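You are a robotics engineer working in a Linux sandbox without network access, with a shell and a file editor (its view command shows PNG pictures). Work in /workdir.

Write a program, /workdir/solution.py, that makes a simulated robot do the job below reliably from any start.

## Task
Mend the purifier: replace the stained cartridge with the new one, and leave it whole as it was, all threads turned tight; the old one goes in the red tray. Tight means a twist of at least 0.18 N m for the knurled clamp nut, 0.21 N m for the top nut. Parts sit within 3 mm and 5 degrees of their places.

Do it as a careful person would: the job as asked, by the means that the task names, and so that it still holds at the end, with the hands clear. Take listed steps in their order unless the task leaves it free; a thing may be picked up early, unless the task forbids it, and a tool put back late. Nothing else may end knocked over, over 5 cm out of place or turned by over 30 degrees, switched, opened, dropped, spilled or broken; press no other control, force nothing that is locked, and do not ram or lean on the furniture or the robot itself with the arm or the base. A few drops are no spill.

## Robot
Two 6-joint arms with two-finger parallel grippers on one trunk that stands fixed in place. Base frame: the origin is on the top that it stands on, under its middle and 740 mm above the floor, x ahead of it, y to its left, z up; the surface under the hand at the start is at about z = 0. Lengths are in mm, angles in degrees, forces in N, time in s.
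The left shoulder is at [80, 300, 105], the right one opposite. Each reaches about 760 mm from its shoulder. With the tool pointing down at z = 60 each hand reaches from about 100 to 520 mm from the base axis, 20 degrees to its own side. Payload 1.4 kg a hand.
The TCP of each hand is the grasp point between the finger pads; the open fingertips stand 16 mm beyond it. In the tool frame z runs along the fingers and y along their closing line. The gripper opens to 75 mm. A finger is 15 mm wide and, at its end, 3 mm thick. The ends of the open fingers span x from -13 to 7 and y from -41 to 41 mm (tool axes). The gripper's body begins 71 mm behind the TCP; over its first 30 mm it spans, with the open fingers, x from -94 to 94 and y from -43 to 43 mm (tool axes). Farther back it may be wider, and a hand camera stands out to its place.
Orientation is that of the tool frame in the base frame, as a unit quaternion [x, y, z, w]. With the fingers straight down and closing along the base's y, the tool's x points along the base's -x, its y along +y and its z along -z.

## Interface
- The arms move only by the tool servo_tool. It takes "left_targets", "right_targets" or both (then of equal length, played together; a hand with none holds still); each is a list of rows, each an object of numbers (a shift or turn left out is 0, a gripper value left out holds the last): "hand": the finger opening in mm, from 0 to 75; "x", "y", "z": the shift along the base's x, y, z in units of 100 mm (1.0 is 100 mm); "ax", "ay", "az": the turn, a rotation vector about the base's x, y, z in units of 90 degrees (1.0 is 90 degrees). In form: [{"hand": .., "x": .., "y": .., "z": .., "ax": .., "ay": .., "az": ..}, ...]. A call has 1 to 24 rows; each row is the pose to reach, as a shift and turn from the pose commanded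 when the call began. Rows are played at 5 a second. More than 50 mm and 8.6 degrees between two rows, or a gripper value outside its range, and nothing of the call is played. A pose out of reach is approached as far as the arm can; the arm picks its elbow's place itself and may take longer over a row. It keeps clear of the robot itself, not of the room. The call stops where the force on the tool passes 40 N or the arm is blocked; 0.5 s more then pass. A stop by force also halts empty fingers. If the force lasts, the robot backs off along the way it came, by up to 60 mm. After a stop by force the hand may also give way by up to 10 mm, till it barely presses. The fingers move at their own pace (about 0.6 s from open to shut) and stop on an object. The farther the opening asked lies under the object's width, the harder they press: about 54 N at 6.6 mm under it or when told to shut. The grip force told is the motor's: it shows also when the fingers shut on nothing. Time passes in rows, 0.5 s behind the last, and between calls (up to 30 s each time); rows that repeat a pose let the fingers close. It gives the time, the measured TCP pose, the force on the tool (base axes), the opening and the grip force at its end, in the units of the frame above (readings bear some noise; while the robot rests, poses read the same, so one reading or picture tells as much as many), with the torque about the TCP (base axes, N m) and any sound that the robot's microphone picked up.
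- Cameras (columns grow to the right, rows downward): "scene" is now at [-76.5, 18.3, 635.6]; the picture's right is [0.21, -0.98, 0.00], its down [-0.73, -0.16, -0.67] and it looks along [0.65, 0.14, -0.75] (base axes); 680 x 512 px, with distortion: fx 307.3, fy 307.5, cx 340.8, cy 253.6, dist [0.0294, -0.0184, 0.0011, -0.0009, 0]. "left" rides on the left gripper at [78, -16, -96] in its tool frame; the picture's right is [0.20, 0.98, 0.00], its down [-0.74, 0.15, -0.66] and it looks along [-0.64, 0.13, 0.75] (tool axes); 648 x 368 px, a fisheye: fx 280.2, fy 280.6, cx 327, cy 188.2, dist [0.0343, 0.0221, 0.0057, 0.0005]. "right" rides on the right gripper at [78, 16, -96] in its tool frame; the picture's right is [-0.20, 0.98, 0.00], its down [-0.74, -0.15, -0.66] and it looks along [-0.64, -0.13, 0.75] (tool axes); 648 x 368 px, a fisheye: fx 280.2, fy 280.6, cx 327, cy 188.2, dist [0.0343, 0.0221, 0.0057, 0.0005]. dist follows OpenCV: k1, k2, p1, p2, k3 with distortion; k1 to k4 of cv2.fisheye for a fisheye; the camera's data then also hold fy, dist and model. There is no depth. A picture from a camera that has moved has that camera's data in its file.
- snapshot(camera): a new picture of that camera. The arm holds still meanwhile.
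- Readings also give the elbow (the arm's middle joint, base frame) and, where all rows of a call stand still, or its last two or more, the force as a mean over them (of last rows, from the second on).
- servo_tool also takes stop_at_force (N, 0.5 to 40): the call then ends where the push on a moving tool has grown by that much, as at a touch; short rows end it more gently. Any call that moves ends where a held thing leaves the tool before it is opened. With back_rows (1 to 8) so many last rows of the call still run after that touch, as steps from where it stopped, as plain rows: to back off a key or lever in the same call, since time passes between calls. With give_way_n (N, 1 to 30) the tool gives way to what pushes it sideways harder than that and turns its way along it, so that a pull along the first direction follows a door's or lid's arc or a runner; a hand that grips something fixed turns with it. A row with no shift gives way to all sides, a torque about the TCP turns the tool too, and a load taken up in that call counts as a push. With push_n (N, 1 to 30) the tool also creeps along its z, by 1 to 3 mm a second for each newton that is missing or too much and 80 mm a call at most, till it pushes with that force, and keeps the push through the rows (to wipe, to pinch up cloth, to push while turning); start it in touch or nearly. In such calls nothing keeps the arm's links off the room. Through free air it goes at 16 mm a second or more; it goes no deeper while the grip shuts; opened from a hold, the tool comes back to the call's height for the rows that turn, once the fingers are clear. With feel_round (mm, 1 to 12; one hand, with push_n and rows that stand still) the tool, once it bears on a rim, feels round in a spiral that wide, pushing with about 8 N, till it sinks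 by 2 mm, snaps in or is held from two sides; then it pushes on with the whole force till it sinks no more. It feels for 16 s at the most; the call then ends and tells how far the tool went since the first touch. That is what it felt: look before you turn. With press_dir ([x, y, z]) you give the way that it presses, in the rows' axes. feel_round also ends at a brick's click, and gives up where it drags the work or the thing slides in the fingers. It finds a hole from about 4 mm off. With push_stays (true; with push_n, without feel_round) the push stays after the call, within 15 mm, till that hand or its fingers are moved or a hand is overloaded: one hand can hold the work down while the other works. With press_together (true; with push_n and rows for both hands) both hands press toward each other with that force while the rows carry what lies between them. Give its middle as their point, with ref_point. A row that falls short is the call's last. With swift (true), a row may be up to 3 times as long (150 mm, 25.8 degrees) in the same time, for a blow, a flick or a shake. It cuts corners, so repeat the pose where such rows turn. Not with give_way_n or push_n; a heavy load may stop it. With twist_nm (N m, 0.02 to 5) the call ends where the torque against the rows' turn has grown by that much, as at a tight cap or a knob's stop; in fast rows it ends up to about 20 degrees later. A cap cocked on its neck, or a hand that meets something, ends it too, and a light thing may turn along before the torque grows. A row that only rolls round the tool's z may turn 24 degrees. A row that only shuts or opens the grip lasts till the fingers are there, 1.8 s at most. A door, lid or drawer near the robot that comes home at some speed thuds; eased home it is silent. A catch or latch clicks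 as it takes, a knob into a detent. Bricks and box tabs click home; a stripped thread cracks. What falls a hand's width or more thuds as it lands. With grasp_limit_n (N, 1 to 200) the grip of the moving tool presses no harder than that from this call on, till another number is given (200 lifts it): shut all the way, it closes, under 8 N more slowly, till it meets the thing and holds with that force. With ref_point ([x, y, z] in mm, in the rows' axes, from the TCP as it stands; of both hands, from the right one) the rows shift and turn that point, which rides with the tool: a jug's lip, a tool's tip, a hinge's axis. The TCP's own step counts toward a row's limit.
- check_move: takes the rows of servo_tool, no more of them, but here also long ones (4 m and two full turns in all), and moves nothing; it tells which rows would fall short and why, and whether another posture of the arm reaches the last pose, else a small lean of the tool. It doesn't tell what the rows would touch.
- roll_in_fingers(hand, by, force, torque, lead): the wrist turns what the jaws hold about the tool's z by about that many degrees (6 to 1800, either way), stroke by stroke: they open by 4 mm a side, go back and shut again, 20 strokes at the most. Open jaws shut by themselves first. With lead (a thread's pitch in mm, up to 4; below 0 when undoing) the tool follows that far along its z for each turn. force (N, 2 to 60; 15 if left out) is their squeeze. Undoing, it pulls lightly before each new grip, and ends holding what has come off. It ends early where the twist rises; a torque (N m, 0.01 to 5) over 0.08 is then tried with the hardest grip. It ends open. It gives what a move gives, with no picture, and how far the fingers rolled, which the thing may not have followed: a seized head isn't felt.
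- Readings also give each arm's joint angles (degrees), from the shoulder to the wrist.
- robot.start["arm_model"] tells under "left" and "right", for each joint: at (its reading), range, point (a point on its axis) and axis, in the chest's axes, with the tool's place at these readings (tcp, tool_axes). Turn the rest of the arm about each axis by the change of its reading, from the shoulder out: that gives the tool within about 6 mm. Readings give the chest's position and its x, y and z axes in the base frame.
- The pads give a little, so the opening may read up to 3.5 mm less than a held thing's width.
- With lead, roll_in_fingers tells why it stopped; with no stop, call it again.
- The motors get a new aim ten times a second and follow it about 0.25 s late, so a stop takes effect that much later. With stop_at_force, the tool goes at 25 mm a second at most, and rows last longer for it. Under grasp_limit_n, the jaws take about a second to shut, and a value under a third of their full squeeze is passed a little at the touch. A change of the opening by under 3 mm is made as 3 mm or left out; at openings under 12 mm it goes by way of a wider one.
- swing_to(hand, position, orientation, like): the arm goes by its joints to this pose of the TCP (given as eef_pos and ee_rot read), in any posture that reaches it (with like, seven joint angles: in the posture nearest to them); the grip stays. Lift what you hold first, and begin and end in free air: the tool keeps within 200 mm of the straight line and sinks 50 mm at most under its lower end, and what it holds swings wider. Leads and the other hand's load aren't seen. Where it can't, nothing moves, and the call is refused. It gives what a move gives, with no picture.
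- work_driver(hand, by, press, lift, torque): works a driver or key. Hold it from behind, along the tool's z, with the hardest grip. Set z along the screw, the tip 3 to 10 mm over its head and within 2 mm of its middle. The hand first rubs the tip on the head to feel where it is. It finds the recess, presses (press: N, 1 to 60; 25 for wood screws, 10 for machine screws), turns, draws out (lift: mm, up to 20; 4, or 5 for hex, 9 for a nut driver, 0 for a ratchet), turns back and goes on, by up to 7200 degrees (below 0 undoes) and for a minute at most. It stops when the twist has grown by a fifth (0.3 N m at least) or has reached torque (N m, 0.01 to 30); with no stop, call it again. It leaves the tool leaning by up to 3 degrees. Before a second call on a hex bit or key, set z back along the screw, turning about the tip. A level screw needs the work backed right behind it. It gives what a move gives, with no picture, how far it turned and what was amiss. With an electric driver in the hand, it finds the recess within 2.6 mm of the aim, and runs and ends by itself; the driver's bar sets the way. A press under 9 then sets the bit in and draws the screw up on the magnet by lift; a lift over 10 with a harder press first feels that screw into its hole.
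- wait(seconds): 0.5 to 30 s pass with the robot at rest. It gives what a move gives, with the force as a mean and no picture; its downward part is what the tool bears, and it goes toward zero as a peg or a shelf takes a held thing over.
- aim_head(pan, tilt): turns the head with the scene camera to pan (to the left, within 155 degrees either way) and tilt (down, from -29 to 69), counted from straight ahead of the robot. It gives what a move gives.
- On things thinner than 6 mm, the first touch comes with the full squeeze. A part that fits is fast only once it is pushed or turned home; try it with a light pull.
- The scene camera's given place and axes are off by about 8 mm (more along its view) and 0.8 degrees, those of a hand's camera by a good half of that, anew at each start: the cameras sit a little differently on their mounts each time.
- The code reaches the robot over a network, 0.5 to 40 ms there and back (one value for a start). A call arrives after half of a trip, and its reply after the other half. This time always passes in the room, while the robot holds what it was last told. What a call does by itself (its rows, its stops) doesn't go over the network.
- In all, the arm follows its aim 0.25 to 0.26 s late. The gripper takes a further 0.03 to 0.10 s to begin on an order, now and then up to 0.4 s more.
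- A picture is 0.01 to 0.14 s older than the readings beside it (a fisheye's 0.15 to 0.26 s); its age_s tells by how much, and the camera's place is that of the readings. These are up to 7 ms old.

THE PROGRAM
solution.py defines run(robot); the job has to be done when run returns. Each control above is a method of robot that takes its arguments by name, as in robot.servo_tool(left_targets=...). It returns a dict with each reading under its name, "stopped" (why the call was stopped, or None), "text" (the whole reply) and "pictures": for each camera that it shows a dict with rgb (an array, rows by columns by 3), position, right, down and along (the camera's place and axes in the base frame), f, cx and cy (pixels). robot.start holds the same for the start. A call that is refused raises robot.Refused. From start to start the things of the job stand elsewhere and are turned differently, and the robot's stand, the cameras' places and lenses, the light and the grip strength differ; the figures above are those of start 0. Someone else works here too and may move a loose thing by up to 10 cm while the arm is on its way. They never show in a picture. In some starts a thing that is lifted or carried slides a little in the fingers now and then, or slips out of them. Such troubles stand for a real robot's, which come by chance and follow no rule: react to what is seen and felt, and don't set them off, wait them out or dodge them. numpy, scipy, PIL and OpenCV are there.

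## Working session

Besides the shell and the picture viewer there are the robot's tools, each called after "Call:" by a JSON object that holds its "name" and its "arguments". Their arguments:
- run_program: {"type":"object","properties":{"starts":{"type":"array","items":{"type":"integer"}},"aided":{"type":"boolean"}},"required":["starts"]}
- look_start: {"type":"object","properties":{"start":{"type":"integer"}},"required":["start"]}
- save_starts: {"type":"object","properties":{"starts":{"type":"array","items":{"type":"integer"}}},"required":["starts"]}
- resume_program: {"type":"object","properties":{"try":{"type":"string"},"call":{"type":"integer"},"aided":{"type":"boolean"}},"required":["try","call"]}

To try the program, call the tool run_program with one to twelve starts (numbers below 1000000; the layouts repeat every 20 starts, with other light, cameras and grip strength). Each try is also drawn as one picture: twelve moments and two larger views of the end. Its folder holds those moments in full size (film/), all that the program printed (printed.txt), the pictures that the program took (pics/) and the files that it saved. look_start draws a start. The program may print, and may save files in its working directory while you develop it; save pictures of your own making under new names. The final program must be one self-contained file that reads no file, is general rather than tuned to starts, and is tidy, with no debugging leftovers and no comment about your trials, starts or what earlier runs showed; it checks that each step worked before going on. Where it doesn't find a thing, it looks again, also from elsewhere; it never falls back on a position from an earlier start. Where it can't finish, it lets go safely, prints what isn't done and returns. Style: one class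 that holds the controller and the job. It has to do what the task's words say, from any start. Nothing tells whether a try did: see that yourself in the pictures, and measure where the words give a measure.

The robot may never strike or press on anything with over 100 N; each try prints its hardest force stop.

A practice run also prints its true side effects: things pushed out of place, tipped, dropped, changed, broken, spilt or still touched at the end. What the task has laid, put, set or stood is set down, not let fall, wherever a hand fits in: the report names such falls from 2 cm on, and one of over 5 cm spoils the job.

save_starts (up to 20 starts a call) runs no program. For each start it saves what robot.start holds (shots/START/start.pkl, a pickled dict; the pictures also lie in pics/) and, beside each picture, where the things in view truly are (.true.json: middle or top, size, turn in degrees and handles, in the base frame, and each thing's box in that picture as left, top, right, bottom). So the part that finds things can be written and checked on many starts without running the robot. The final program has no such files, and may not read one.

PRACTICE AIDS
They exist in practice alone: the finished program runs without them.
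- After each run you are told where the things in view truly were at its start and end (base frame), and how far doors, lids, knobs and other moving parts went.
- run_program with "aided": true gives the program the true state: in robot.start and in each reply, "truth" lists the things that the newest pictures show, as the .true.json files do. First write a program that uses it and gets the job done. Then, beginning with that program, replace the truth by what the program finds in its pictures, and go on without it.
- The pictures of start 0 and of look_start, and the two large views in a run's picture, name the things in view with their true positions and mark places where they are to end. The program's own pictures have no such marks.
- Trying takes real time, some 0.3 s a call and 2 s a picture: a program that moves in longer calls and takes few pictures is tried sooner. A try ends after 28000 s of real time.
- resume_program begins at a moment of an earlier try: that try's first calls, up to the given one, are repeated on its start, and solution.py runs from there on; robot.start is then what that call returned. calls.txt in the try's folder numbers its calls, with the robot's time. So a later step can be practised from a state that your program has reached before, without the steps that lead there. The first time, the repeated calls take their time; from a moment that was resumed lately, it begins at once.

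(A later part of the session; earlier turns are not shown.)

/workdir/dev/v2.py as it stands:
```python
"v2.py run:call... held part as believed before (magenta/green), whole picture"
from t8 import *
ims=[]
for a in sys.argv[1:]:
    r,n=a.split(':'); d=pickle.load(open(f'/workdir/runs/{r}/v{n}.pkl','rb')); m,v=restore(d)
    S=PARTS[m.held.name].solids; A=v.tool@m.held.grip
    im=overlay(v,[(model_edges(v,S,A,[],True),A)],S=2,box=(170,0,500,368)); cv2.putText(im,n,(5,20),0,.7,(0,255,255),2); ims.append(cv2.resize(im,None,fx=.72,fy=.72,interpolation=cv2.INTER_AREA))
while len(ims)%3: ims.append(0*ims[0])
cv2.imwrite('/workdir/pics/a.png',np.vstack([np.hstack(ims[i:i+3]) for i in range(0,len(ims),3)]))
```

Call:
{"name": "run_program", "arguments": {"starts": [61,63,64,72,73,76,77,79,80,81,82,83], "aided": true}}

```text
start 61: the program ran to its end; ended at 954 s after 557 calls; force stops 0; side effects: none; picture: runs/029_start61/film.png
truly, at the start (base frame, mm): purifier foot middle [242.0, -68.0, 72.0], turned -122.0 degrees; new cartridge middle [276.0, 286.0, 19.0], turned -169.0 degrees; purifier housing middle [248.0, -58.0, 79.0], turned -122.0 degrees; top nut middle [248.0, -58.0, 143.0], turned -122.0 degrees; scrap top [245.0, -307.0, 4.0], turned -64.0 degrees; purifier leaflet middle [542.0, 209.0, 133.0], turned -87.0 degrees; red tray middle [245.0, -307.0, 15.0], turned -64.0 degrees; spare board middle [260.0, 190.0, 10.0], turned -90.0 degrees
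truly, at the end (base frame, mm): purifier foot middle [241.0, -68.0, 72.0], turned -123.0 degrees; purifier housing middle [249.0, -58.0, 79.0], turned -111.0 degrees; top nut middle [248.0, -58.0, 143.0], turned -153.0 degrees; stained cartridge middle [241.0, -305.0, 39.0], turned 121.0 degrees; scrap top [245.0, -307.0, 4.0], turned -64.0 degrees; red tray middle [245.0, -307.0, 15.0], turned -64.0 degrees; spare board middle [260.0, 190.0, 10.0], turned -90.0 degrees; purifier leaflet middle [542.0, 209.0, 133.0], turned -87.0 degrees
[40 t55] INDUCED new cartridge [271.9 278.9 131.4]
Setback: the new cartridge slipped out of the fingers.
[130 t229] INDUCED housing [247.7 -63.7 168.4]
Setback: the housing slipped out of the fingers.
[139 t240] INDUCED housing [249.1 -64.7 167.8]
Setback: the housing slipped out of the fingers.
[152 t260] INDUCED housing [250.3 -63.2 155.1]
Setback: the housing slipped out of the fingers.
The purifier is mended.
[557 t954] END fitted 5 wall 4894

start 63: the program ran to its end; ended at 984 s after 575 calls; force stops 0; side effects: none; picture: runs/029_start63/film.png
truly, at the start (base frame, mm): purifier foot middle [191.0, 89.0, 72.0], turned -99.0 degrees; new cartridge middle [404.0, 274.0, 19.0], turned 93.0 degrees; purifier housing middle [193.0, 101.0, 79.0], turned -99.0 degrees; top nut middle [193.0, 101.0, 143.0], turned -99.0 degrees; scrap top [306.0, -205.0, 4.0], turned -68.0 degrees; spare board middle [310.0, 240.0, 10.0], turned -90.0 degrees; red tray middle [306.0, -205.0, 15.0], turned -68.0 degrees; purifier leaflet middle [599.0, 234.0, 133.0], turned -85.0 degrees
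truly, at the end (base frame, mm): purifier foot middle [185.0, 95.0, 72.0], turned -91.0 degrees; purifier housing middle [186.0, 106.0, 79.0], turned -102.0 degrees; top nut middle [186.0, 107.0, 143.0], turned 170.0 degrees; stained cartridge middle [305.0, -208.0, 39.0], turned -180.0 degrees; scrap top [306.0, -205.0, 4.0], turned -68.0 degrees; red tray middle [306.0, -205.0, 15.0], turned -68.0 degrees; spare board middle [310.0, 240.0, 10.0], turned -90.0 degrees; purifier leaflet middle [599.0, 234.0, 133.0], turned -85.0 degrees
[90 t158] INDUCED top nut [245.4  65.4 214.5]
Setback: the top nut slipped out of the fingers.
[99 t168] INDUCED housing [184.3  89.5 144.2]
Setback: the housing slipped out of the fingers.
[109 t179] INDUCED housing [184.4  89.9 154.1]
Setback: the housing slipped out of the fingers.
[212 t370] INDUCED old cartridge [184.1  88.2 137.1]
Setback: the old cartridge slipped out of the fingers.
Setback: the housing doesn't go down the rod.
The purifier is mended.
[575 t984] END fitted 5 wall 5294

start 64: the program ran to its end; ended at 1447 s after 856 calls; force stops 1, the hardest at 40 N; side effects: none; picture: runs/029_start64/film.png
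truly, at the start (base frame, mm): purifier foot middle [372.0, -52.0, 72.0], turned -64.0 degrees; new cartridge middle [327.0, 158.0, 43.0], turned 100.0 degrees; purifier housing middle [367.0, -41.0, 79.0], turned -64.0 degrees; top nut middle [367.0, -41.0, 143.0], turned -64.0 degrees; scrap top [306.0, -307.0, 4.0], turned -91.0 degrees; red tray middle [306.0, -307.0, 15.0], turned -91.0 degrees; spare board middle [310.0, 190.0, 10.0], turned -90.0 degrees; purifier leaflet middle [583.0, 167.0, 133.0], turned -90.0 degrees
truly, at the end (base frame, mm): purifier foot middle [376.0, -52.0, 72.0], turned -62.0 degrees; purifier housing middle [369.0, -42.0, 79.0], turned -26.0 degrees; top nut middle [370.0, -41.0, 143.0], turned -84.0 degrees; stained cartridge middle [308.0, -309.0, 39.0], turned -98.0 degrees; scrap top [308.0, -309.0, 4.0], turned -91.0 degrees; red tray middle [308.0, -309.0, 15.0], turned -91.0 degrees; spare board middle [310.0, 190.0, 10.0], turned -90.0 degrees; purifier leaflet middle [583.0, 167.0, 133.0], turned -90.0 degrees
[71 t124] INDUCED top nut [302.2 -33.2 211.2]
Setback: the top nut slipped out of the fingers.
[83 t138] INDUCED housing [369.  -46.9 173.4]
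Setback: the housing slipped out of the fingers.
[145 t264] INDUCED clamp nut [382.4 -65.2 199.1]
Setback: the clamp nut slipped out of the fingers.
[170 t293] INDUCED disc [368.3 -43.8 100.2]
Setback: the disc slipped out of the fingers.
[310 t494] PUSH clamp nut [ 192.5 -263.9   17.1] [ 0.7 -0.7  0. ]
[321 t511] PUSHED [ 224.5 -290.9   12.6] [ 0.7 -0.7  0.1]
[321 t511] PUSH clamp nut [ 224.5 -290.9   12.6] [ 0.7 -0.7  0.1]
[331 t534] PUSHED [ 227.  -292.1   12.6] [ 0.8 -0.6  0.1]
[331 t534] PUSH clamp nut [ 227.  -292.1   12.6] [ 0.8 -0.6  0.1]
[382 t618] PUSHED [ 218.8 -294.6   14.7] [ 0.8 -0.6 -0.1]
[382 t618] PUSH clamp nut [ 218.8 -294.6   14.7] [ 0.8 -0.6 -0.1]
[395 t646] PUSHED [ 205.9 -317.2   13.9] [ 0.9 -0.5  0. ]
[395 t646] PUSH clamp nut [ 205.9 -317.2   13.9] [ 0.9 -0.5  0. ]
[404 t670] PUSHED [ 180.9 -345.4   13.9] [ 0.8 -0.5  0. ]
[412 t680] PUSH clamp nut [ 188.1 -347.2   13.9] [ 0.8 -0.6  0. ]
[425 t701] PUSHED [ 213.6 -353.    14.7] [ 1.  -0.2  0. ]
[425 t701] PUSH clamp nut [ 213.6 -353.    14.7] [ 1.  -0.2  0. ]
[445 t731] PUSHED [ 213.7 -358.2   15.5] [1. 0. 0.]
[445 t731] PUSH clamp nut [ 213.7 -358.2   15.5] [1. 0. 0.]
[460 t754] PUSHED [ 209.6 -404.3   17.2] [1. 0. 0.]
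[460 t754] PUSH clamp nut [ 209.6 -404.3   17.2] [1. 0. 0.]
[482 t785] PUSHED [ 206.5 -391.4   14.8] [1. 0. 0.]
Setback: the clamp nut could not be stood up.
[482 t785] PUSH clamp nut [ 206.5 -391.4   14.8] [1. 0. 0.]
[534 t864] PUSHED [ 208.6 -410.4    9. ] [0. 0. 1.]
Setback: the top nut doesn't go down the rod.
The purifier is mended.
[856 t1447] END fitted 5 wall 6991

start 72: the program ran to its end; ended at 1372 s after 757 calls; force stops 1, the hardest at 40 N; side effects: none; picture: runs/029_start72/film.png
truly, at the start (base frame, mm): purifier foot middle [190.0, 67.0, 72.0], turned -61.0 degrees; new cartridge middle [312.0, 241.0, 19.0], turned 9.0 degrees; purifier housing middle [184.0, 78.0, 79.0], turned -61.0 degrees; top nut middle [184.0, 78.0, 143.0], turned -61.0 degrees; scrap top [266.0, -175.0, 4.0], turned -96.0 degrees; purifier leaflet middle [534.0, 241.0, 133.0], turned -88.0 degrees; spare board middle [260.0, 340.0, 10.0], turned -90.0 degrees; red tray middle [266.0, -175.0, 15.0], turned -96.0 degrees
truly, at the end (base frame, mm): purifier foot middle [188.0, 68.0, 72.0], turned -60.0 degrees; purifier housing middle [182.0, 79.0, 79.0], turned -59.0 degrees; top nut middle [182.0, 78.0, 143.0], turned -135.0 degrees; stained cartridge middle [275.0, -200.0, 39.0], turned -97.0 degrees; scrap top [277.0, -200.0, 4.0], turned -96.0 degrees; spare board middle [272.0, 338.0, 10.0], turned -87.0 degrees; red tray middle [277.0, -200.0, 15.0], turned -96.0 degrees; purifier leaflet middle [534.0, 241.0, 133.0], turned -88.0 degrees
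[41 t61] INDUCED new cartridge [302.1 237.6  46.6]
Setback: the new cartridge slipped out of the fingers.
[52 t78] INDUCED new cartridge [310.4 186.7  41.4]
Setback: the new cartridge slipped out of the fingers.
[94 t146] INDUCED new cartridge [247.7 504.7 117.9]
Setback: the new cartridge slipped out of the fingers.
[174 t314] INDUCED top nut [180.   27.8 213.6]
Setback: the top nut slipped out of the fingers.
[176 t315] PUSH top nut [247.7 -89.3  18.7] [0.7 0.8 0. ]
[181 t355] PUSHED [243.2 -92.1  18. ] [0.5 0.8 0. ]
[181 t355] PUSH top nut [243.2 -92.1  18. ] [0.5 0.8 0. ]
[231 t450] PUSHED [240.6 -90.1  18. ] [0.6 0.8 0. ]
[231 t450] PUSH top nut [240.6 -90.1  18. ] [0.6 0.8 0. ]
[254 t488] PUSHED [ 273.6 -121.1    4.7] [0. 0. 1.]
Setback: the left hand was stopped.
[546 t976] PUSH top nut [ 262.1 -100.6    8.9] [-0.6 -0.8  0. ]
[570 t1024] PUSHED [278.7 -87.5   8.3] [0. 0. 1.]
[574 t1032] PUSH top nut [273.7 -79.4  12.7] [-0.5 -0.9  0. ]
[586 t1049] PUSHED [297.9 -94.5  13.8] [-0.6 -0.8  0. ]
Setback: the top nut doesn't go down the rod.
The purifier is mended.
[757 t1372] END fitted 5 wall 6460

start 73: the program ran to its end; ended at 1501 s after 882 calls; force stops 0; side effects: wf knob is still touched; picture: runs/029_start73/film.png
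truly, at the start (base frame, mm): purifier foot middle [257.0, -50.0, 72.0], turned -124.0 degrees; new cartridge middle [369.0, 187.0, 19.0], turned -88.0 degrees; purifier housing middle [264.0, -39.0, 79.0], turned -124.0 degrees; top nut middle [264.0, -39.0, 143.0], turned -124.0 degrees; scrap top [267.0, -262.0, 4.0], turned -87.0 degrees; red tray middle [267.0, -262.0, 15.0], turned -87.0 degrees; purifier leaflet middle [524.0, 151.0, 133.0], turned -86.0 degrees; spare board middle [260.0, 190.0, 10.0], turned -90.0 degrees
truly, at the end (base frame, mm): purifier foot middle [263.0, -60.0, 72.0], turned -77.0 degrees; purifier housing middle [260.0, -47.0, 79.0], turned -119.0 degrees; top nut middle [260.0, -48.0, 145.0], turned -61.0 degrees; stained cartridge middle [266.0, -261.0, 39.0], turned -148.0 degrees; scrap top [267.0, -262.0, 4.0], turned -87.0 degrees; red tray middle [267.0, -262.0, 15.0], turned -87.0 degrees; spare board middle [260.0, 190.0, 10.0], turned -90.0 degrees; purifier leaflet middle [524.0, 151.0, 133.0], turned -86.0 degrees
[99 t174] INDUCED top nut [287.2 -19.8 206.4]
Setback: the top nut slipped out of the fingers.
[288 t478] INDUCED disc [ 503.9 -230.4   83.1]
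Setback: the disc slipped out of the fingers.
[437 t754] PUSH housing [ 161.9 -397.8   31.8] [-0.7 -0.7  0. ]
[445 t773] PUSHED [ 161.6 -406.9   28.7] [-0.7 -0.7  0. ]
Setback: the housing doesn't go down the rod.
[557 t955] INDUCED housing [ 381.  -439.3  118.3]
Setback: the housing slipped out of the fingers.
[573 t977] INDUCED housing [ 359.5 -430.9   95.2]
Setback: the housing slipped out of the fingers.
Setback: the housing doesn't go down the rod.
[882 t1501] ets": rows}, **options)
  File "solution.py", line 1998, in call
    if self.n-self.began>330 or self.reading['clock']>1500: raise KeyboardInterrupt('step too long')
                                                            ^^^^^^^^^^^^^^^^^^^^^^^^^^^^^^^^^^^^^^^^
KeyboardInterrupt: step too long

[882 t1501] END fitted 4 wall 7412

start 76: the program ran to its end; ended at 968 s after 563 calls; force stops 0; side effects: none; picture: runs/029_start76/film.png
truly, at the start (base frame, mm): purifier foot middle [178.0, -76.0, 72.0], turned -70.0 degrees; new cartridge middle [242.0, 142.0, 43.0], turned 81.0 degrees; purifier housing middle [174.0, -65.0, 79.0], turned -70.0 degrees; top nut middle [174.0, -65.0, 143.0], turned -70.0 degrees; scrap top [216.0, -354.0, 4.0], turned -63.0 degrees; red tray middle [216.0, -354.0, 15.0], turned -63.0 degrees; purifier leaflet middle [478.0, 64.0, 133.0], turned -94.0 degrees; spare board middle [210.0, 140.0, 10.0], turned -90.0 degrees
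truly, at the end (base frame, mm): purifier foot middle [194.0, -71.0, 72.0], turned -23.0 degrees; purifier housing middle [183.0, -68.0, 79.0], turned -5.0 degrees; top nut middle [183.0, -67.0, 143.0], turned -12.0 degrees; stained cartridge middle [219.0, -354.0, 39.0], turned -119.0 degrees; scrap top [216.0, -354.0, 4.0], turned -63.0 degrees; red tray middle [216.0, -354.0, 15.0], turned -63.0 degrees; spare board middle [210.0, 140.0, 10.0], turned -90.0 degrees; purifier leaflet middle [478.0, 64.0, 133.0], turned -94.0 degrees
[67 t130] INDUCED top nut [ 247.7 -103.7  208.2]
Setback: the top nut slipped out of the fingers.
Setback: the top nut is still on the rod.
[181 t332] INDUCED disc [195.6 -83.5 205.5]
Setback: the disc slipped out of the fingers.
[212 t376] INDUCED old cartridge [197.7 -83.8 146.9]
Setback: the old cartridge slipped out of the fingers.
[224 t390] INDUCED old cartridge [196.1 -86.3 159.8]
Setback: the old cartridge slipped out of the fingers.
Setback: the purifier was not made out where it was expected.
The purifier is mended.
[563 t968] END fitted 5 wall 4884

start 77: the program ran to its end; ended at 821 s after 461 calls; force stops 0; side effects: none; picture: runs/029_start77/film.png
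truly, at the start (base frame, mm): purifier foot middle [346.0, 142.0, 72.0], turned -94.0 degrees; new cartridge middle [423.0, 392.0, 19.0], turned 142.0 degrees; purifier housing middle [347.0, 154.0, 79.0], turned -94.0 degrees; top nut middle [347.0, 154.0, 143.0], turned -94.0 degrees; scrap top [314.0, -175.0, 4.0], turned -59.0 degrees; spare board middle [310.0, 340.0, 10.0], turned -90.0 degrees; purifier leaflet middle [574.0, 262.0, 133.0], turned -103.0 degrees; red tray middle [314.0, -175.0, 15.0], turned -59.0 degrees
truly, at the end (base frame, mm): purifier foot middle [346.0, 142.0, 72.0], turned -95.0 degrees; purifier housing middle [347.0, 154.0, 79.0], turned -93.0 degrees; top nut middle [347.0, 154.0, 143.0], turned -30.0 degrees; stained cartridge middle [310.0, -175.0, 39.0], turned -119.0 degrees; scrap top [314.0, -175.0, 4.0], turned -59.0 degrees; spare board middle [310.0, 340.0, 10.0], turned -90.0 degrees; red tray middle [314.0, -175.0, 15.0], turned -59.0 degrees; purifier leaflet middle [574.0, 262.0, 133.0], turned -103.0 degrees
[174 t339] INDUCED disc [354.8 164.5 202.9]
Setback: the disc slipped out of the fingers.
[187 t355] INDUCED old cartridge [354.3 163.6 148.5]
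Setback: the old cartridge slipped out of the fingers.
[263 t449] INDUCED disc [429.8 428.6 103.5]
Setback: the disc slipped out of the fingers.
The purifier is mended.
[461 t821] END fitted 5 wall 4276

start 79: the program ran to its end; ended at 826 s after 489 calls; force stops 0; side effects: none; picture: runs/029_start79/film.png
truly, at the start (base frame, mm): purifier foot middle [214.0, 42.0, 72.0], turned -64.0 degrees; new cartridge middle [332.0, 209.0, 43.0], turned -54.0 degrees; purifier housing middle [209.0, 53.0, 79.0], turned -64.0 degrees; top nut middle [209.0, 53.0, 143.0], turned -64.0 degrees; scrap top [304.0, -185.0, 4.0], turned -64.0 degrees; spare board middle [310.0, 240.0, 10.0], turned -90.0 degrees; red tray middle [304.0, -185.0, 15.0], turned -64.0 degrees; purifier leaflet middle [610.0, 116.0, 133.0], turned -92.0 degrees
truly, at the end (base frame, mm): purifier foot middle [203.0, 46.0, 72.0], turned -31.0 degrees; purifier housing middle [192.0, 52.0, 79.0], turned -63.0 degrees; top nut middle [192.0, 52.0, 143.0], turned -150.0 degrees; stained cartridge middle [305.0, -187.0, 39.0], turned -37.0 degrees; scrap top [304.0, -185.0, 4.0], turned -64.0 degrees; spare board middle [310.0, 240.0, 10.0], turned -90.0 degrees; red tray middle [304.0, -185.0, 15.0], turned -64.0 degrees; purifier leaflet middle [610.0, 116.0, 133.0], turned -92.0 degrees
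[67 t123] INDUCED top nut [237.2  91.9 205.6]
Setback: the top nut slipped out of the fingers.
[96 t163] INDUCED housing [212.6  81.5 156.4]
Setback: the housing slipped out of the fingers.
[157 t286] INDUCED clamp nut [208.5  79.2 205.1]
Setback: the clamp nut slipped out of the fingers.
[196 t337] INDUCED disc [199.3  76.7 206.6]
Setback: the disc slipped out of the fingers.
The purifier is mended.
[489 t826] END fitted 5 wall 4303

start 80: the program ran to its end; ended at 894 s after 525 calls; force stops 0; side effects: none; picture: runs/029_start80/film.png
truly, at the start (base frame, mm): purifier foot middle [288.0, 121.0, 72.0], turned -60.0 degrees; new cartridge middle [345.0, 313.0, 43.0], turned 16.0 degrees; purifier housing middle [282.0, 131.0, 79.0], turned -60.0 degrees; top nut middle [282.0, 131.0, 143.0], turned -60.0 degrees; scrap top [306.0, -109.0, 4.0], turned -112.0 degrees; spare board middle [310.0, 340.0, 10.0], turned -90.0 degrees; purifier leaflet middle [584.0, 268.0, 133.0], turned -92.0 degrees; red tray middle [306.0, -109.0, 15.0], turned -112.0 degrees
truly, at the end (base frame, mm): purifier foot middle [286.0, 119.0, 72.0], turned -26.0 degrees; purifier housing middle [275.0, 123.0, 79.0], turned -84.0 degrees; top nut middle [275.0, 124.0, 143.0], turned 2.0 degrees; stained cartridge middle [305.0, -110.0, 39.0], turned -37.0 degrees; scrap top [306.0, -109.0, 4.0], turned -112.0 degrees; spare board middle [310.0, 340.0, 10.0], turned -90.0 degrees; red tray middle [306.0, -109.0, 15.0], turned -112.0 degrees; purifier leaflet middle [584.0, 268.0, 133.0], turned -92.0 degrees
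[138 t268] INDUCED clamp nut [299.1 138.4 204.1]
Setback: the clamp nut slipped out of the fingers.
[176 t317] INDUCED disc [273.2 121.1 163.2]
Setback: the disc slipped out of the fingers.
[188 t329] INDUCED disc [272.6 121.8 162.7]
Setback: the disc slipped out of the fingers.
[203 t349] INDUCED disc [270.7 121.4 165.3]
Setback: the disc slipped out of the fingers.
The purifier is mended.
[525 t894] END fitted 5 wall 4729

start 81: the program ran to its end; ended at 928 s after 542 calls; force stops 0; side effects: none; picture: runs/029_start81/film.png
truly, at the start (base frame, mm): purifier foot middle [242.0, -68.0, 72.0], turned -122.0 degrees; new cartridge middle [276.0, 286.0, 19.0], turned -169.0 degrees; purifier housing middle [248.0, -58.0, 79.0], turned -122.0 degrees; top nut middle [248.0, -58.0, 143.0], turned -122.0 degrees; scrap top [245.0, -307.0, 4.0], turned -64.0 degrees; purifier leaflet middle [542.0, 209.0, 133.0], turned -87.0 degrees; red tray middle [245.0, -307.0, 15.0], turned -64.0 degrees; spare board middle [260.0, 190.0, 10.0], turned -90.0 degrees
truly, at the end (base frame, mm): purifier foot middle [245.0, -68.0, 72.0], turned -80.0 degrees; purifier housing middle [243.0, -55.0, 79.0], turned -69.0 degrees; top nut middle [243.0, -56.0, 143.0], turned -62.0 degrees; stained cartridge middle [242.0, -307.0, 39.0], turned -179.0 degrees; scrap top [245.0, -307.0, 4.0], turned -64.0 degrees; red tray middle [245.0, -307.0, 15.0], turned -64.0 degrees; spare board middle [260.0, 190.0, 10.0], turned -90.0 degrees; purifier leaflet middle [542.0, 209.0, 133.0], turned -87.0 degrees
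[99 t180] INDUCED top nut [235.3 -49.4 203.9]
Setback: the top nut slipped out of the fingers.
[299 t504] INDUCED disc [ 378.  -447.8  125.4]
Setback: the disc slipped out of the fingers.
[450 t759] INDUCED top nut [263.7 484.9 101.8]
Setback: the top nut slipped out of the fingers.
The purifier is mended.
[542 t928] END fitted 5 wall 4711

start 82: the program ran to its end; ended at 1502 s after 854 calls; force stops 0; side effects: wf housing is still touched; picture: runs/029_start82/film.png
truly, at the start (base frame, mm): purifier foot middle [243.0, 77.0, 72.0], turned -132.0 degrees; new cartridge middle [331.0, 277.0, 43.0], turned -117.0 degrees; purifier housing middle [251.0, 86.0, 79.0], turned -132.0 degrees; top nut middle [251.0, 86.0, 143.0], turned -132.0 degrees; scrap top [304.0, -193.0, 4.0], turned -63.0 degrees; spare board middle [310.0, 240.0, 10.0], turned -90.0 degrees; red tray middle [304.0, -193.0, 15.0], turned -63.0 degrees; purifier leaflet middle [603.0, 161.0, 133.0], turned -85.0 degrees
truly, at the end (base frame, mm): purifier foot middle [239.0, 71.0, 72.0], turned -101.0 degrees; new cartridge middle [241.0, 83.0, 59.0], turned -164.0 degrees; pressure disc middle [241.0, 83.0, 100.0], turned -70.0 degrees; purifier housing middle [241.0, 84.0, 176.0], turned 115.0 degrees; top nut middle [305.0, 435.0, 9.0], turned 14.0 degrees; stained cartridge middle [306.0, -193.0, 39.0], turned -129.0 degrees; scrap top [304.0, -193.0, 4.0], turned -63.0 degrees; red tray middle [304.0, -193.0, 15.0], turned -63.0 degrees; spare board middle [310.0, 239.0, 10.0], turned -90.0 degrees; purifier leaflet middle [603.0, 161.0, 133.0], turned -85.0 degrees
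[130 t260] INDUCED clamp nut [240.9  91.3 164.8]
Setback: the clamp nut slipped out of the fingers.
[170 t310] INDUCED disc [232.5  89.6 204.9]
Setback: the disc slipped out of the fingers.
[224 t384] INDUCED new cartridge [332.3 282.4 134.6]
Setback: the new cartridge slipped out of the fingers.
[409 t695] INDUCED housing [120.4  21.6 120.2]
Setback: the housing slipped out of the fingers.
Setback: the housing doesn't go down the rod.
Setback: the housing doesn't go down the rod.
[854 t1502] ets": rows}, **options)
  File "solution.py", line 1998, in call
    if self.n-self.began>330 or self.reading['clock']>1500: raise KeyboardInterrupt('step too long')
                                                            ^^^^^^^^^^^^^^^^^^^^^^^^^^^^^^^^^^^^^^^^
KeyboardInterrupt: step too long

[854 t1502] END fitted 3 wall 7517

start 83: the program ran to its end; ended at 1494 s after 829 calls; force stops 0; side effects: none; picture: runs/029_start83/film.png
truly, at the start (base frame, mm): purifier foot middle [191.0, 89.0, 72.0], turned -99.0 degrees; new cartridge middle [404.0, 274.0, 19.0], turned 93.0 degrees; purifier housing middle [193.0, 101.0, 79.0], turned -99.0 degrees; top nut middle [193.0, 101.0, 143.0], turned -99.0 degrees; scrap top [306.0, -205.0, 4.0], turned -68.0 degrees; spare board middle [310.0, 240.0, 10.0], turned -90.0 degrees; red tray middle [306.0, -205.0, 15.0], turned -68.0 degrees; purifier leaflet middle [599.0, 234.0, 133.0], turned -85.0 degrees
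truly, at the end (base frame, mm): purifier foot middle [187.0, 88.0, 72.0], turned -100.0 degrees; purifier housing middle [188.0, 101.0, 79.0], turned -100.0 degrees; top nut middle [189.0, 100.0, 143.0], turned -43.0 degrees; stained cartridge middle [308.0, -206.0, 39.0], turned -168.0 degrees; scrap top [306.0, -205.0, 4.0], turned -68.0 degrees; spare board middle [308.0, 240.0, 10.0], turned -90.0 degrees; red tray middle [306.0, -205.0, 15.0], turned -68.0 degrees; purifier leaflet middle [602.0, 234.0, 133.0], turned -86.0 degrees
Setback: the new cartridge slipped out of the fingers.
[115 t216] INDUCED top nut [220.4  94.8 206.2]
Setback: the top nut slipped out of the fingers.
[198 t376] INDUCED clamp nut [217.1 101.4 205.4]
Setback: the clamp nut slipped out of the fingers.
[480 t912] INDUCED new cartridge [334.4  63.6  81. ]
Setback: the new cartridge slipped out of the fingers.
Setback: the thread doesn't take the clamp nut.
The purifier is mended.
[829 t1494] END fitted 5 wall 7058
```

```bash
cd /workdir; cd runs; for s in 76 80 81; do echo == $s; n=$(grep -n "SETBACK.*nut" 029_start$s/log.txt | head -1 | cut -d: -f1); sed -n "$n,$((n+36))p" 029_start$s/log.txt | grep "on rod\|shut True\|turn \|regrip\|  ! \|grip .*nut\|sight" | head -16 | cut -c1-175; done
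```

```text
== 76
[71 t133]   sight right 154 [ 0.6 -0.5 -0.4] [0.2 0.4 0. ] s0.81 n154 drift [-1.1  0.9] -0.3
[71 t133]   on rod top nut True 5.78 s0.96 n69
[74 t136]   sight right 169 [-0.2  0.2 -0.6] [ 0.1 -0.  -0. ] s0.72 n169 drift [ 0.1 -0.2] 0.0
[78 t140]   shut True [  0.9   0.1 140.1] hd 59.1 F [-0.2, -1.8, -0.8] T [0.05, 0.06, 0.07] w 30.6
[79 t142]   turn 80 h140.3 (8,)  [  2.2   0.4 150.9] hd -221.3 F [-0.7, -1.5, -1.2] T [-0.08, -0.02, -0.02] w 30.6
[82 t146]   grip top nut S0.83 [ 0.2 -0.  -1.2] [ 0.4 -1.1 -0.1] s0.83 n38 w 30.6
[85 t153]   grip top nut S0.96 [ 1.8 -0.3 -1.2] [ 0. -1. -0.] s0.96 n44 w 30.6
[95 t169]   sight left 148 [-6.7  0.7 -1.7] [0.1 0.5 0. ] s0.65 n148 drift [ 1.2 -0.7] -0.1
[100 t173]   sight left 198 [ 0.   0.2 -0.7] [-0.1 -0.  -0. ] s0.55 n198 drift [-0.  -0.1] 0.0
[104 t178]   shut True [-0.8 -0.  23.5] hd -71.3 F [-0.7, 0.9, 0.2] T [-0.05, 0.0, 0.01] w 55.8
== 80
[140 t269]   sight left 100 [ 0.  -0.3  0.1] [ 0.1  0.  -0. ] s0.68 n100 drift [-0.   0.7] 0.2
[140 t269]   on rod clamp nut True 6.71 s0.66 n51
[142 t271]   sight left 225 [0.4 0.6 0.3] [0.1 0.1 0.1] s0.87 n225 drift [-0.4 -0.5] -0.3
[142 t271]   on rod clamp nut True 8.09 s0.79 n63
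[145 t274]   sight left 272 [-0.   0.4 -0.1] [-0.   0.1 -0.1] s0.75 n272 drift [ 0.  -0.2] 0.1
[149 t279]   shut True [  0.2  -0.3 113.9] hd -37.7 F [-0.5, 0.0, -0.1] T [-0.05, 0.06, -0.02] w 24.5
[151 t281]   sight left 200 [2.2 1.9 0. ] [0.  0.1 0. ] s0.58 n200 drift [-4.5 -4.1] -0.2
[151 t281]   turn 80 h114.2 (8,)  [  3.9   3.7 122.4] hd 42.2 F [-0.4, 0.5, -1.3] T [-0.02, 0.04, 0.02] w 23.1
[154 t286]   grip clamp nut S0.97 [-2.8  0.4 -0.8] [-0.2 -0.4  0.1] s0.97 n65 w 23.1
[157 t293]   grip clamp nut S0.97 [ 0.1 -0.1 -0.1] [ 0.1 -0.2 -0. ] s0.97 n65 w 23.1
[167 t306]   sight left 167 [0.5 0.6 0.7] [0.1 0.1 0. ] s0.57 n167 drift [-1.8 -2.3] -0.0
[171 t310]   sight left 273 [ 0.1 -0.2 -0.7] [-0. -0. -0.] s0.59 n273 drift [-0.1  0.2] 0.2
[175 t315]   shut True [ 0.1 -0.1 94.6] hd -39.3 F [0.0, 0.7, 1.0] T [-0.03, 0.0, -0.02] w 37.7
[178 t318]   sight left 0 [0. 0. 0.] [-0.  0. -0.] s0.48 n128 drift [0. 0.] -0.0
[178 t318]   on rod disc True 0.0 s0.10 n10
== 81
[101 t181]   sight left 116 [ 0.6 -0.7  0.4] [-0.  0.  0.] s0.71 n116 drift [-1.2  1.3] -0.1
[101 t181]   on rod top nut True 5.59 s0.97 n70
[103 t184]   sight left 167 [-0.2  0.2 -0.6] [ 0.2  0.1 -0.1] s0.87 n167 drift [ 0.2 -0.3] 0.1
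[103 t184]   on rod top nut True 5.88 s0.97 n70
[106 t187]   sight left 196 [ 0.1 -0.  -1.3] [ 0.1  0.  -0.1] s0.85 n196 drift [-0.1  0. ] 0.1
[110 t191]   shut True [  1.2  -0.9 140. ] hd -63.4 F [0.2, -0.1, 1.1] T [0.06, -0.02, 0.01] w 30.8
[112 t192]   sight left 134 [ 1.5 -0.5 -0.6] [-0.6  0.1  0.1] s0.59 n134 drift [-4.4  1. ] -1.9
[112 t192]   turn 62 h140.2 (8,)  [  1.2  -0.6 140.6] hd -1.7 F [-0.6, 2.3, -3.7] T [-0.15, -0.01, -0.43] w 31.1
[113 t196]   regrip [ -0.2   1.  141.2] hd -119.1 F [-0.6, 1.1, -0.3] T [0.0, -0.03, 0.01] w 30.6
[114 t198]   turn 182 h140.5 (8,)  [  0.5   0.9 147.8] hd 0.6 F [-0.6, 0.4, 0.2] T [0.02, 0.01, 0.02] w 30.6
[117 t202]   grip top nut S0.96 [ 1.1  0.2 -2.5] [ 0.3 -0.4 -0.1] s0.96 n46 w 30.6
[120 t211]   grip top nut S0.90 [ 0.5  0.2 -0.2] [ 0.1 -0.4 -0.1] s0.90 n43 w 30.6
[130 t225]   sight right 139 [ 1.2 -0.1 -1.6] [0.2 0.5 0. ] s0.57 n139 drift [-1.3 -0. ] -0.2
[133 t228]   sight right 187 [ 0.1  0.1 -0.9] [ 0.   0.1 -0.1] s0.51 n187 drift [-0.1 -0.1] 0.2
[136 t231]   shut True [ 0.4 -0.6 24. ] hd 56.3 F [-0.5, -0.2, 0.0] T [0.0, 0.0, 0.0] w 56.4
```

```bash
cd /workdir/runs; n=$(grep -n "SETBACK.*doesn't go down" 029_start63/log.txt | head -1 | cut -d: -f1); sed -n "$((n-62)),$((n+3))p" 029_start63/log.txt | cut -c1-150 | awk 'NR<22 || NR>52 || /TRUTH|grip|sight/'; grep -n "INDUCED\|SETBACK" 029_start63/log.txt | cut -c1-90
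```

```text
[382 t646] checkpoint stack ['clamp nut'] held None fitted 3 wall 3303
[383 t649]   travel right [ 268.2 -336.6  196.3] hd -10 pitch 16 miss [-0.7  0.   0.2] w 74.5
[384 t652]   travel left [237.7 498.3 149. ] hd 48 pitch 20 miss [-0.3  1.   0.7] w 75.0
[385 t652]   spot housing True [240.7 499.1  55.1] [0. 0. 1.] ['1.00/0.81']
[389 t656]   spot housing True [241.1 497.9  55.7] [0. 0. 1.] ['1.00/0.83']
[391 t658]   before shut housing [ 55.3 409.4  81. ] hd 48.0 F [-0.6, -0.9, 0.9] T [0.0, 0.0, 0.01] w 75.0
[392 t660]   shut True [ 55.9 409.1   0.4] hd 48.1 F [-0.3, -1.4, 0.3] T [0.01, 0.0, 0.0] w 56.5
[394 t662]   grip housing S0.96 [ 1.5  0.8 -0.8] [-1.   0.3  0.3] s0.96 n193 w 56.5
[397 t671]   travel left [182.5  93.1 244.8] hd -59 pitch 20 miss [ 0.9  0.3 -0. ] w 56.5
[398 t671]   grip housing S0.85 [ 0.   0.1 -0.1] [-0.   0.1 -0. ] s0.85 n171 w 56.5
[398 t671]   sight left 138 [-0.8 -0.1  0.5] [-0.2 -0.3 -0.1] s0.83 n138 drift [1.2 0.2] 0.0
[400 t673]   grip housing S0.90 [ 0. -0. -0.] [-0.   0.  -0.1] s0.90 n181 w 56.5
[400 t673]   sight left 139 [-0.2 -0.2  0.2] [ 0. -0. -0.] s0.83 n139 drift [0.1 0.1] 0.0
[401 t675]     hover housing [ -0.1  -0.9 148.9] F [ 0.2 -0.6 -0.2]
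[402 t676]     hover housing [  0.3  -0.1 148.3] F [ 2.1 -0.6 -0.4]
[403 t677]     down housing [ -1.2  -0.9 140.9] F [2.  0.1 0.7]
[404 t678]     down housing [ -1.8  -0.7 134.2] F [ 0.5  0.7 -0.1]
[405 t679]     down housing [ -1.5  -1.1 127.7] F [0.4 1.  0.1]
[406 t680]     down housing [ -0.8  -0.1 120.9] F [0.1 0.5 0.2]
[407 t681]     down housing [ -0.7  -0.4 113.2] F [ 1.3 -0.6  0.5]
[408 t682]     down housing [ -1.    0.3 106.3] F [ 0.3 -0.2  0.2]
[421 t693]   grip housing S0.77 [-2.4 -1.1  0.8] [ 0.4  0.8 -0. ] s0.27 n44 w 56.5
[421 t693]   sight left 156 [ 1.2  0.3 -0.4] [-0.  -0.1 -0.1] s0.96 n156 drift [-0.5 -0.1] 0.0
[430 t711]   grip housing S0.57 [-1.9 -0.2  1. ] [-0.1 -1.5  0.1] s0.32 n52 w 56.0
[430 t711]   sight left 156 [0.1 0.1 0.1] [-0.  -0.  -0.1] s0.96 n156 drift [-0.1 -0.1] 0.1
[438 t730]     down housing [-3.7 -3.3 31.6] F [-0.3  0.5  6.5]
[439 t730]   grip housing S0.61 [0.8 1.4 0.1] [-0.6 -0.9  0.2] s0.29 n46 w 55.8
[439 t730]   sight left 149 [0.4 0.4 0. ] [-0.1  0.   0.1] s0.91 n149 drift [-0.1 -0.1] -0.0
[440 t735]     RUB housing [-1.7 -0.2 32.2] F [-3.9  0.7  1.5]
[441 t736]     down housing [-1.9  0.  31.9] F [-2.6  0.   4.4]
[442 t739]     RUB housing [-3.6  2.7 32.2] F [-1.3 -1.2  4. ]
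[443 t740]     down housing [-3.4  2.7 32.1] F [-1.2 -1.8  7. ]
[444 t743]     RUB housing [-4.3 -2.2 32.4] F [-0.1  0.5  0.2]
[445 t744]     down housing [-2.6 -2.  32.1] F [-0.8  1.   6.8]
[446 t747]     RUB housing [-2.  -0.5 32.1] F [-2.1 -0.5  4.2]
[446 t747] SETBACK RuntimeError("the housing doesn't go down the rod") ['step:1862', 'put_on:1798', 'lower_on_rod:1962', 'lower_on_rod:1773']
[446 t747] checkpoint stack ['clamp nut'] held housing fitted 3 wall 3984
[449 t758]   travel left [279.2 479.1 147. ] hd 39 pitch 18 miss [ 0.4 -1.1  1.7] w 55.5
[450 t758]   grip housing S0.87 [ 4.4 -0.6 -1.3] [ 1.2 -1.1 -0.4] s0.87 n172 w 55.5
60:[90 t158] INDUCED top nut [245.4  65.4 214.5]
61:[90 t158] SETBACK RuntimeError('the top nut slipped out of the fingers') ['step:1852', 
73:[99 t168] INDUCED housing [184.3  89.5 144.2]
74:[99 t168] SETBACK RuntimeError('the housing slipped out of the fingers') ['step:1858', 
87:[109 t179] INDUCED housing [184.4  89.9 154.1]
88:[109 t179] SETBACK RuntimeError('the housing slipped out of the fingers') ['step:1858',
183:[212 t370] INDUCED old cartridge [184.1  88.2 137.1]
184:[212 t370] SETBACK RuntimeError('the old cartridge slipped out of the fingers') ['step
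403:[446 t747] SETBACK RuntimeError("the housing doesn't go down the rod") ['step:1862', '
```

```bash
cd /workdir/runs; awk -F'[[ ]' '$2>=409 && $2<=439' 029_start63/log.txt | cut -c1-120; for s in 73 82; do grep -n "INDUCED\|SETBACK\|GATE housing" 029_start$s/log.txt | cut -c1-100; done; grep -h "GATE housing" 02[2-9]_start*/log.txt | awk '{print $7}' | sort -n | tr '\n' ' '; cd ../dev; python v2.py 029_start63:421 029_start63:430 029_start63:439
```

```text
[409 t683]     down housing [-1.9  0.2 99.1] F [0.9 0.1 1.2]
[410 t684]     down housing [-0.8  0.6 91.9] F [ 0.7 -0.9  0.2]
[411 t684]     down housing [-1.4 -0.3 85.5] F [1.3 0.5 0.5]
[412 t685]     down housing [-1.5 -0.4 78.5] F [ 0.5  0.9 -0.2]
[413 t686]     down housing [-1.6 -0.4 71.9] F [ 1.3 -0.3 -0.5]
[414 t687]     down housing [-1.4 -0.3 65.5] F [-0.1  1.9 -0.9]
[415 t688]     down housing [-1.9 -0.3 58.9] F [ 1.2 -0.3 -0.1]
[416 t689]     down housing [-1.7 -0.5 52.2] F [ 1.5  0.7 -0.2]
[417 t690]     down housing [-2.6 -0.8 45.1] F [ 0.6  1.2 -1.3]
[418 t691]     down housing [-2.1 -0.2 38.5] F [ 0.8 -0.6  0.8]
[419 t692]     down housing [-1.5 -0.6 31.3] F [ 0.2 -0.3 -0.1]
[420 t693]     down housing [ 0.1 -0.4 31.2] F [ 0.8 -0.1  4.9]
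[421 t693]   grip housing S0.77 [-2.4 -1.1  0.8] [ 0.4  0.8 -0. ] s0.27 n44 w 56.5
[421 t693]   sight left 156 [ 1.2  0.3 -0.4] [-0.  -0.1 -0.1] s0.96 n156 drift [-0.5 -0.1] 0.0
[422 t698]     RUB housing [-2.3  0.1 31.2] F [0.1 0.3 2.5]
[423 t699]     down housing [-1.5 -0.4 31.1] F [ 0.5 -0.1  6.6]
[424 t702]     RUB housing [-0.1 -3.9 31.1] F [-1.7  2.   2.8]
[425 t703]     down housing [ 0. -4. 31.] F [-0.6  0.1  5.2]
[426 t706]     RUB housing [ 0.8  0.4 31.1] F [-2.7 -1.5  0.8]
[427 t707]     down housing [ 0.8  0.3 31. ] F [-2.2 -1.2  5.6]
[428 t710]     RUB housing [-1.4 -0.8 30.6] F [ 1.1 -0.4  2.5]
[429 t711]     down housing [-1.2 -0.8 30.4] F [-1.2  0.7  5.6]
[430 t711]   grip housing S0.57 [-1.9 -0.2  1. ] [-0.1 -1.5  0.1] s0.32 n52 w 56.0
[430 t711]   sight left 156 [0.1 0.1 0.1] [-0.  -0.  -0.1] s0.96 n156 drift [-0.1 -0.1] 0.1
[431 t717]     RUB housing [-3.1 -4.  31.9] F [0.3 0.4 4. ]
[432 t718]     down housing [-3.4 -3.  31.9] F [-1.2 -0.2  7.6]
[433 t721]     RUB housing [-2.1 -0.7 32. ] F [-2.5 -1.   3.4]
[434 t722]     down housing [-2.1 -0.7 31.9] F [-3.1 -0.3  5.9]
[435 t725]     RUB housing [-4.3 -0.4 31.6] F [ 0.5 -1.6  4.9]
[436 t726]     down housing [-4.2 -0.7 31.4] F [-0.2 -0.9  5.4]
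[437 t729]     RUB housing [-3.9 -2.9 31.7] F [0.  0.2 1.7]
[438 t730]     down housing [-3.7 -3.3 31.6] F [-0.3  0.5  6.5]
[439 t730]   grip housing S0.61 [0.8 1.4 0.1] [-0.6 -0.9  0.2] s0.29 n46 w 55.8
[439 t730]   sight left 149 [0.4 0.4 0. ] [-0.1  0.   0.1] s0.91 n149 drift [-0.1 -0.1] -0.0
65:[99 t174] INDUCED top nut [287.2 -19.8 206.4]
66:[99 t174] SETBACK RuntimeError('the top nut slipped out of the fingers') ['step:1852', 'park:1543
218:[288 t478] INDUCED disc [ 503.9 -230.4   83.1]
219:[288 t478] SETBACK RuntimeError('the disc slipped out of the fingers') ['step:1862', 'put_on:179
483:[529 t913] SETBACK RuntimeError("the housing doesn't go down the rod") ['step:1862', 'put_on:179
508:[557 t955] INDUCED housing [ 381.  -439.3  118.3]
509:[557 t955] SETBACK RuntimeError('the housing slipped out of the fingers') ['step:1862', 'put_on:
527:[573 t977] INDUCED housing [ 359.5 -430.9   95.2]
528:[573 t977] SETBACK RuntimeError('the housing slipped out of the fingers') ['step:1854', 'stand_u
644:[688 t1186] SETBACK RuntimeError("the housing doesn't go down the rod") ['step:1862', 'put_on:17
746:[808 t1382]   GATE housing 24.0 calls 22 [ 0.3  1.  25.3]
98:[130 t260] INDUCED clamp nut [240.9  91.3 164.8]
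99:[130 t260] SETBACK RuntimeError('the clamp nut slipped out of the fingers') ['step:1858', 'pull_o
131:[170 t310] INDUCED disc [232.5  89.6 204.9]
132:[170 t310] SETBACK RuntimeError('the disc slipped out of the fingers') ['step:1852', 'park:1543'
178:[224 t384] INDUCED new cartridge [332.3 282.4 134.6]
179:[224 t384] SETBACK RuntimeError('the new cartridge slipped out of the fingers') ['step:1862', 'p
377:[409 t695] INDUCED housing [120.4  21.6 120.2]
378:[409 t695] SETBACK RuntimeError('the housing slipped out of the fingers') ['step:1862', 'put_on:
469:[497 t866] SETBACK RuntimeError("the housing doesn't go down the rod") ['step:1862', 'put_on:179
599:[665 t1132] SETBACK RuntimeError("the housing doesn't go down the rod") ['step:1862', 'put_on:17
19 19 20 20 20 20 20 20 20 21 21 21 21 21 21 22 22 22 22 22 22 22 23 23 23 24 24 25 27 32 35 35 
```

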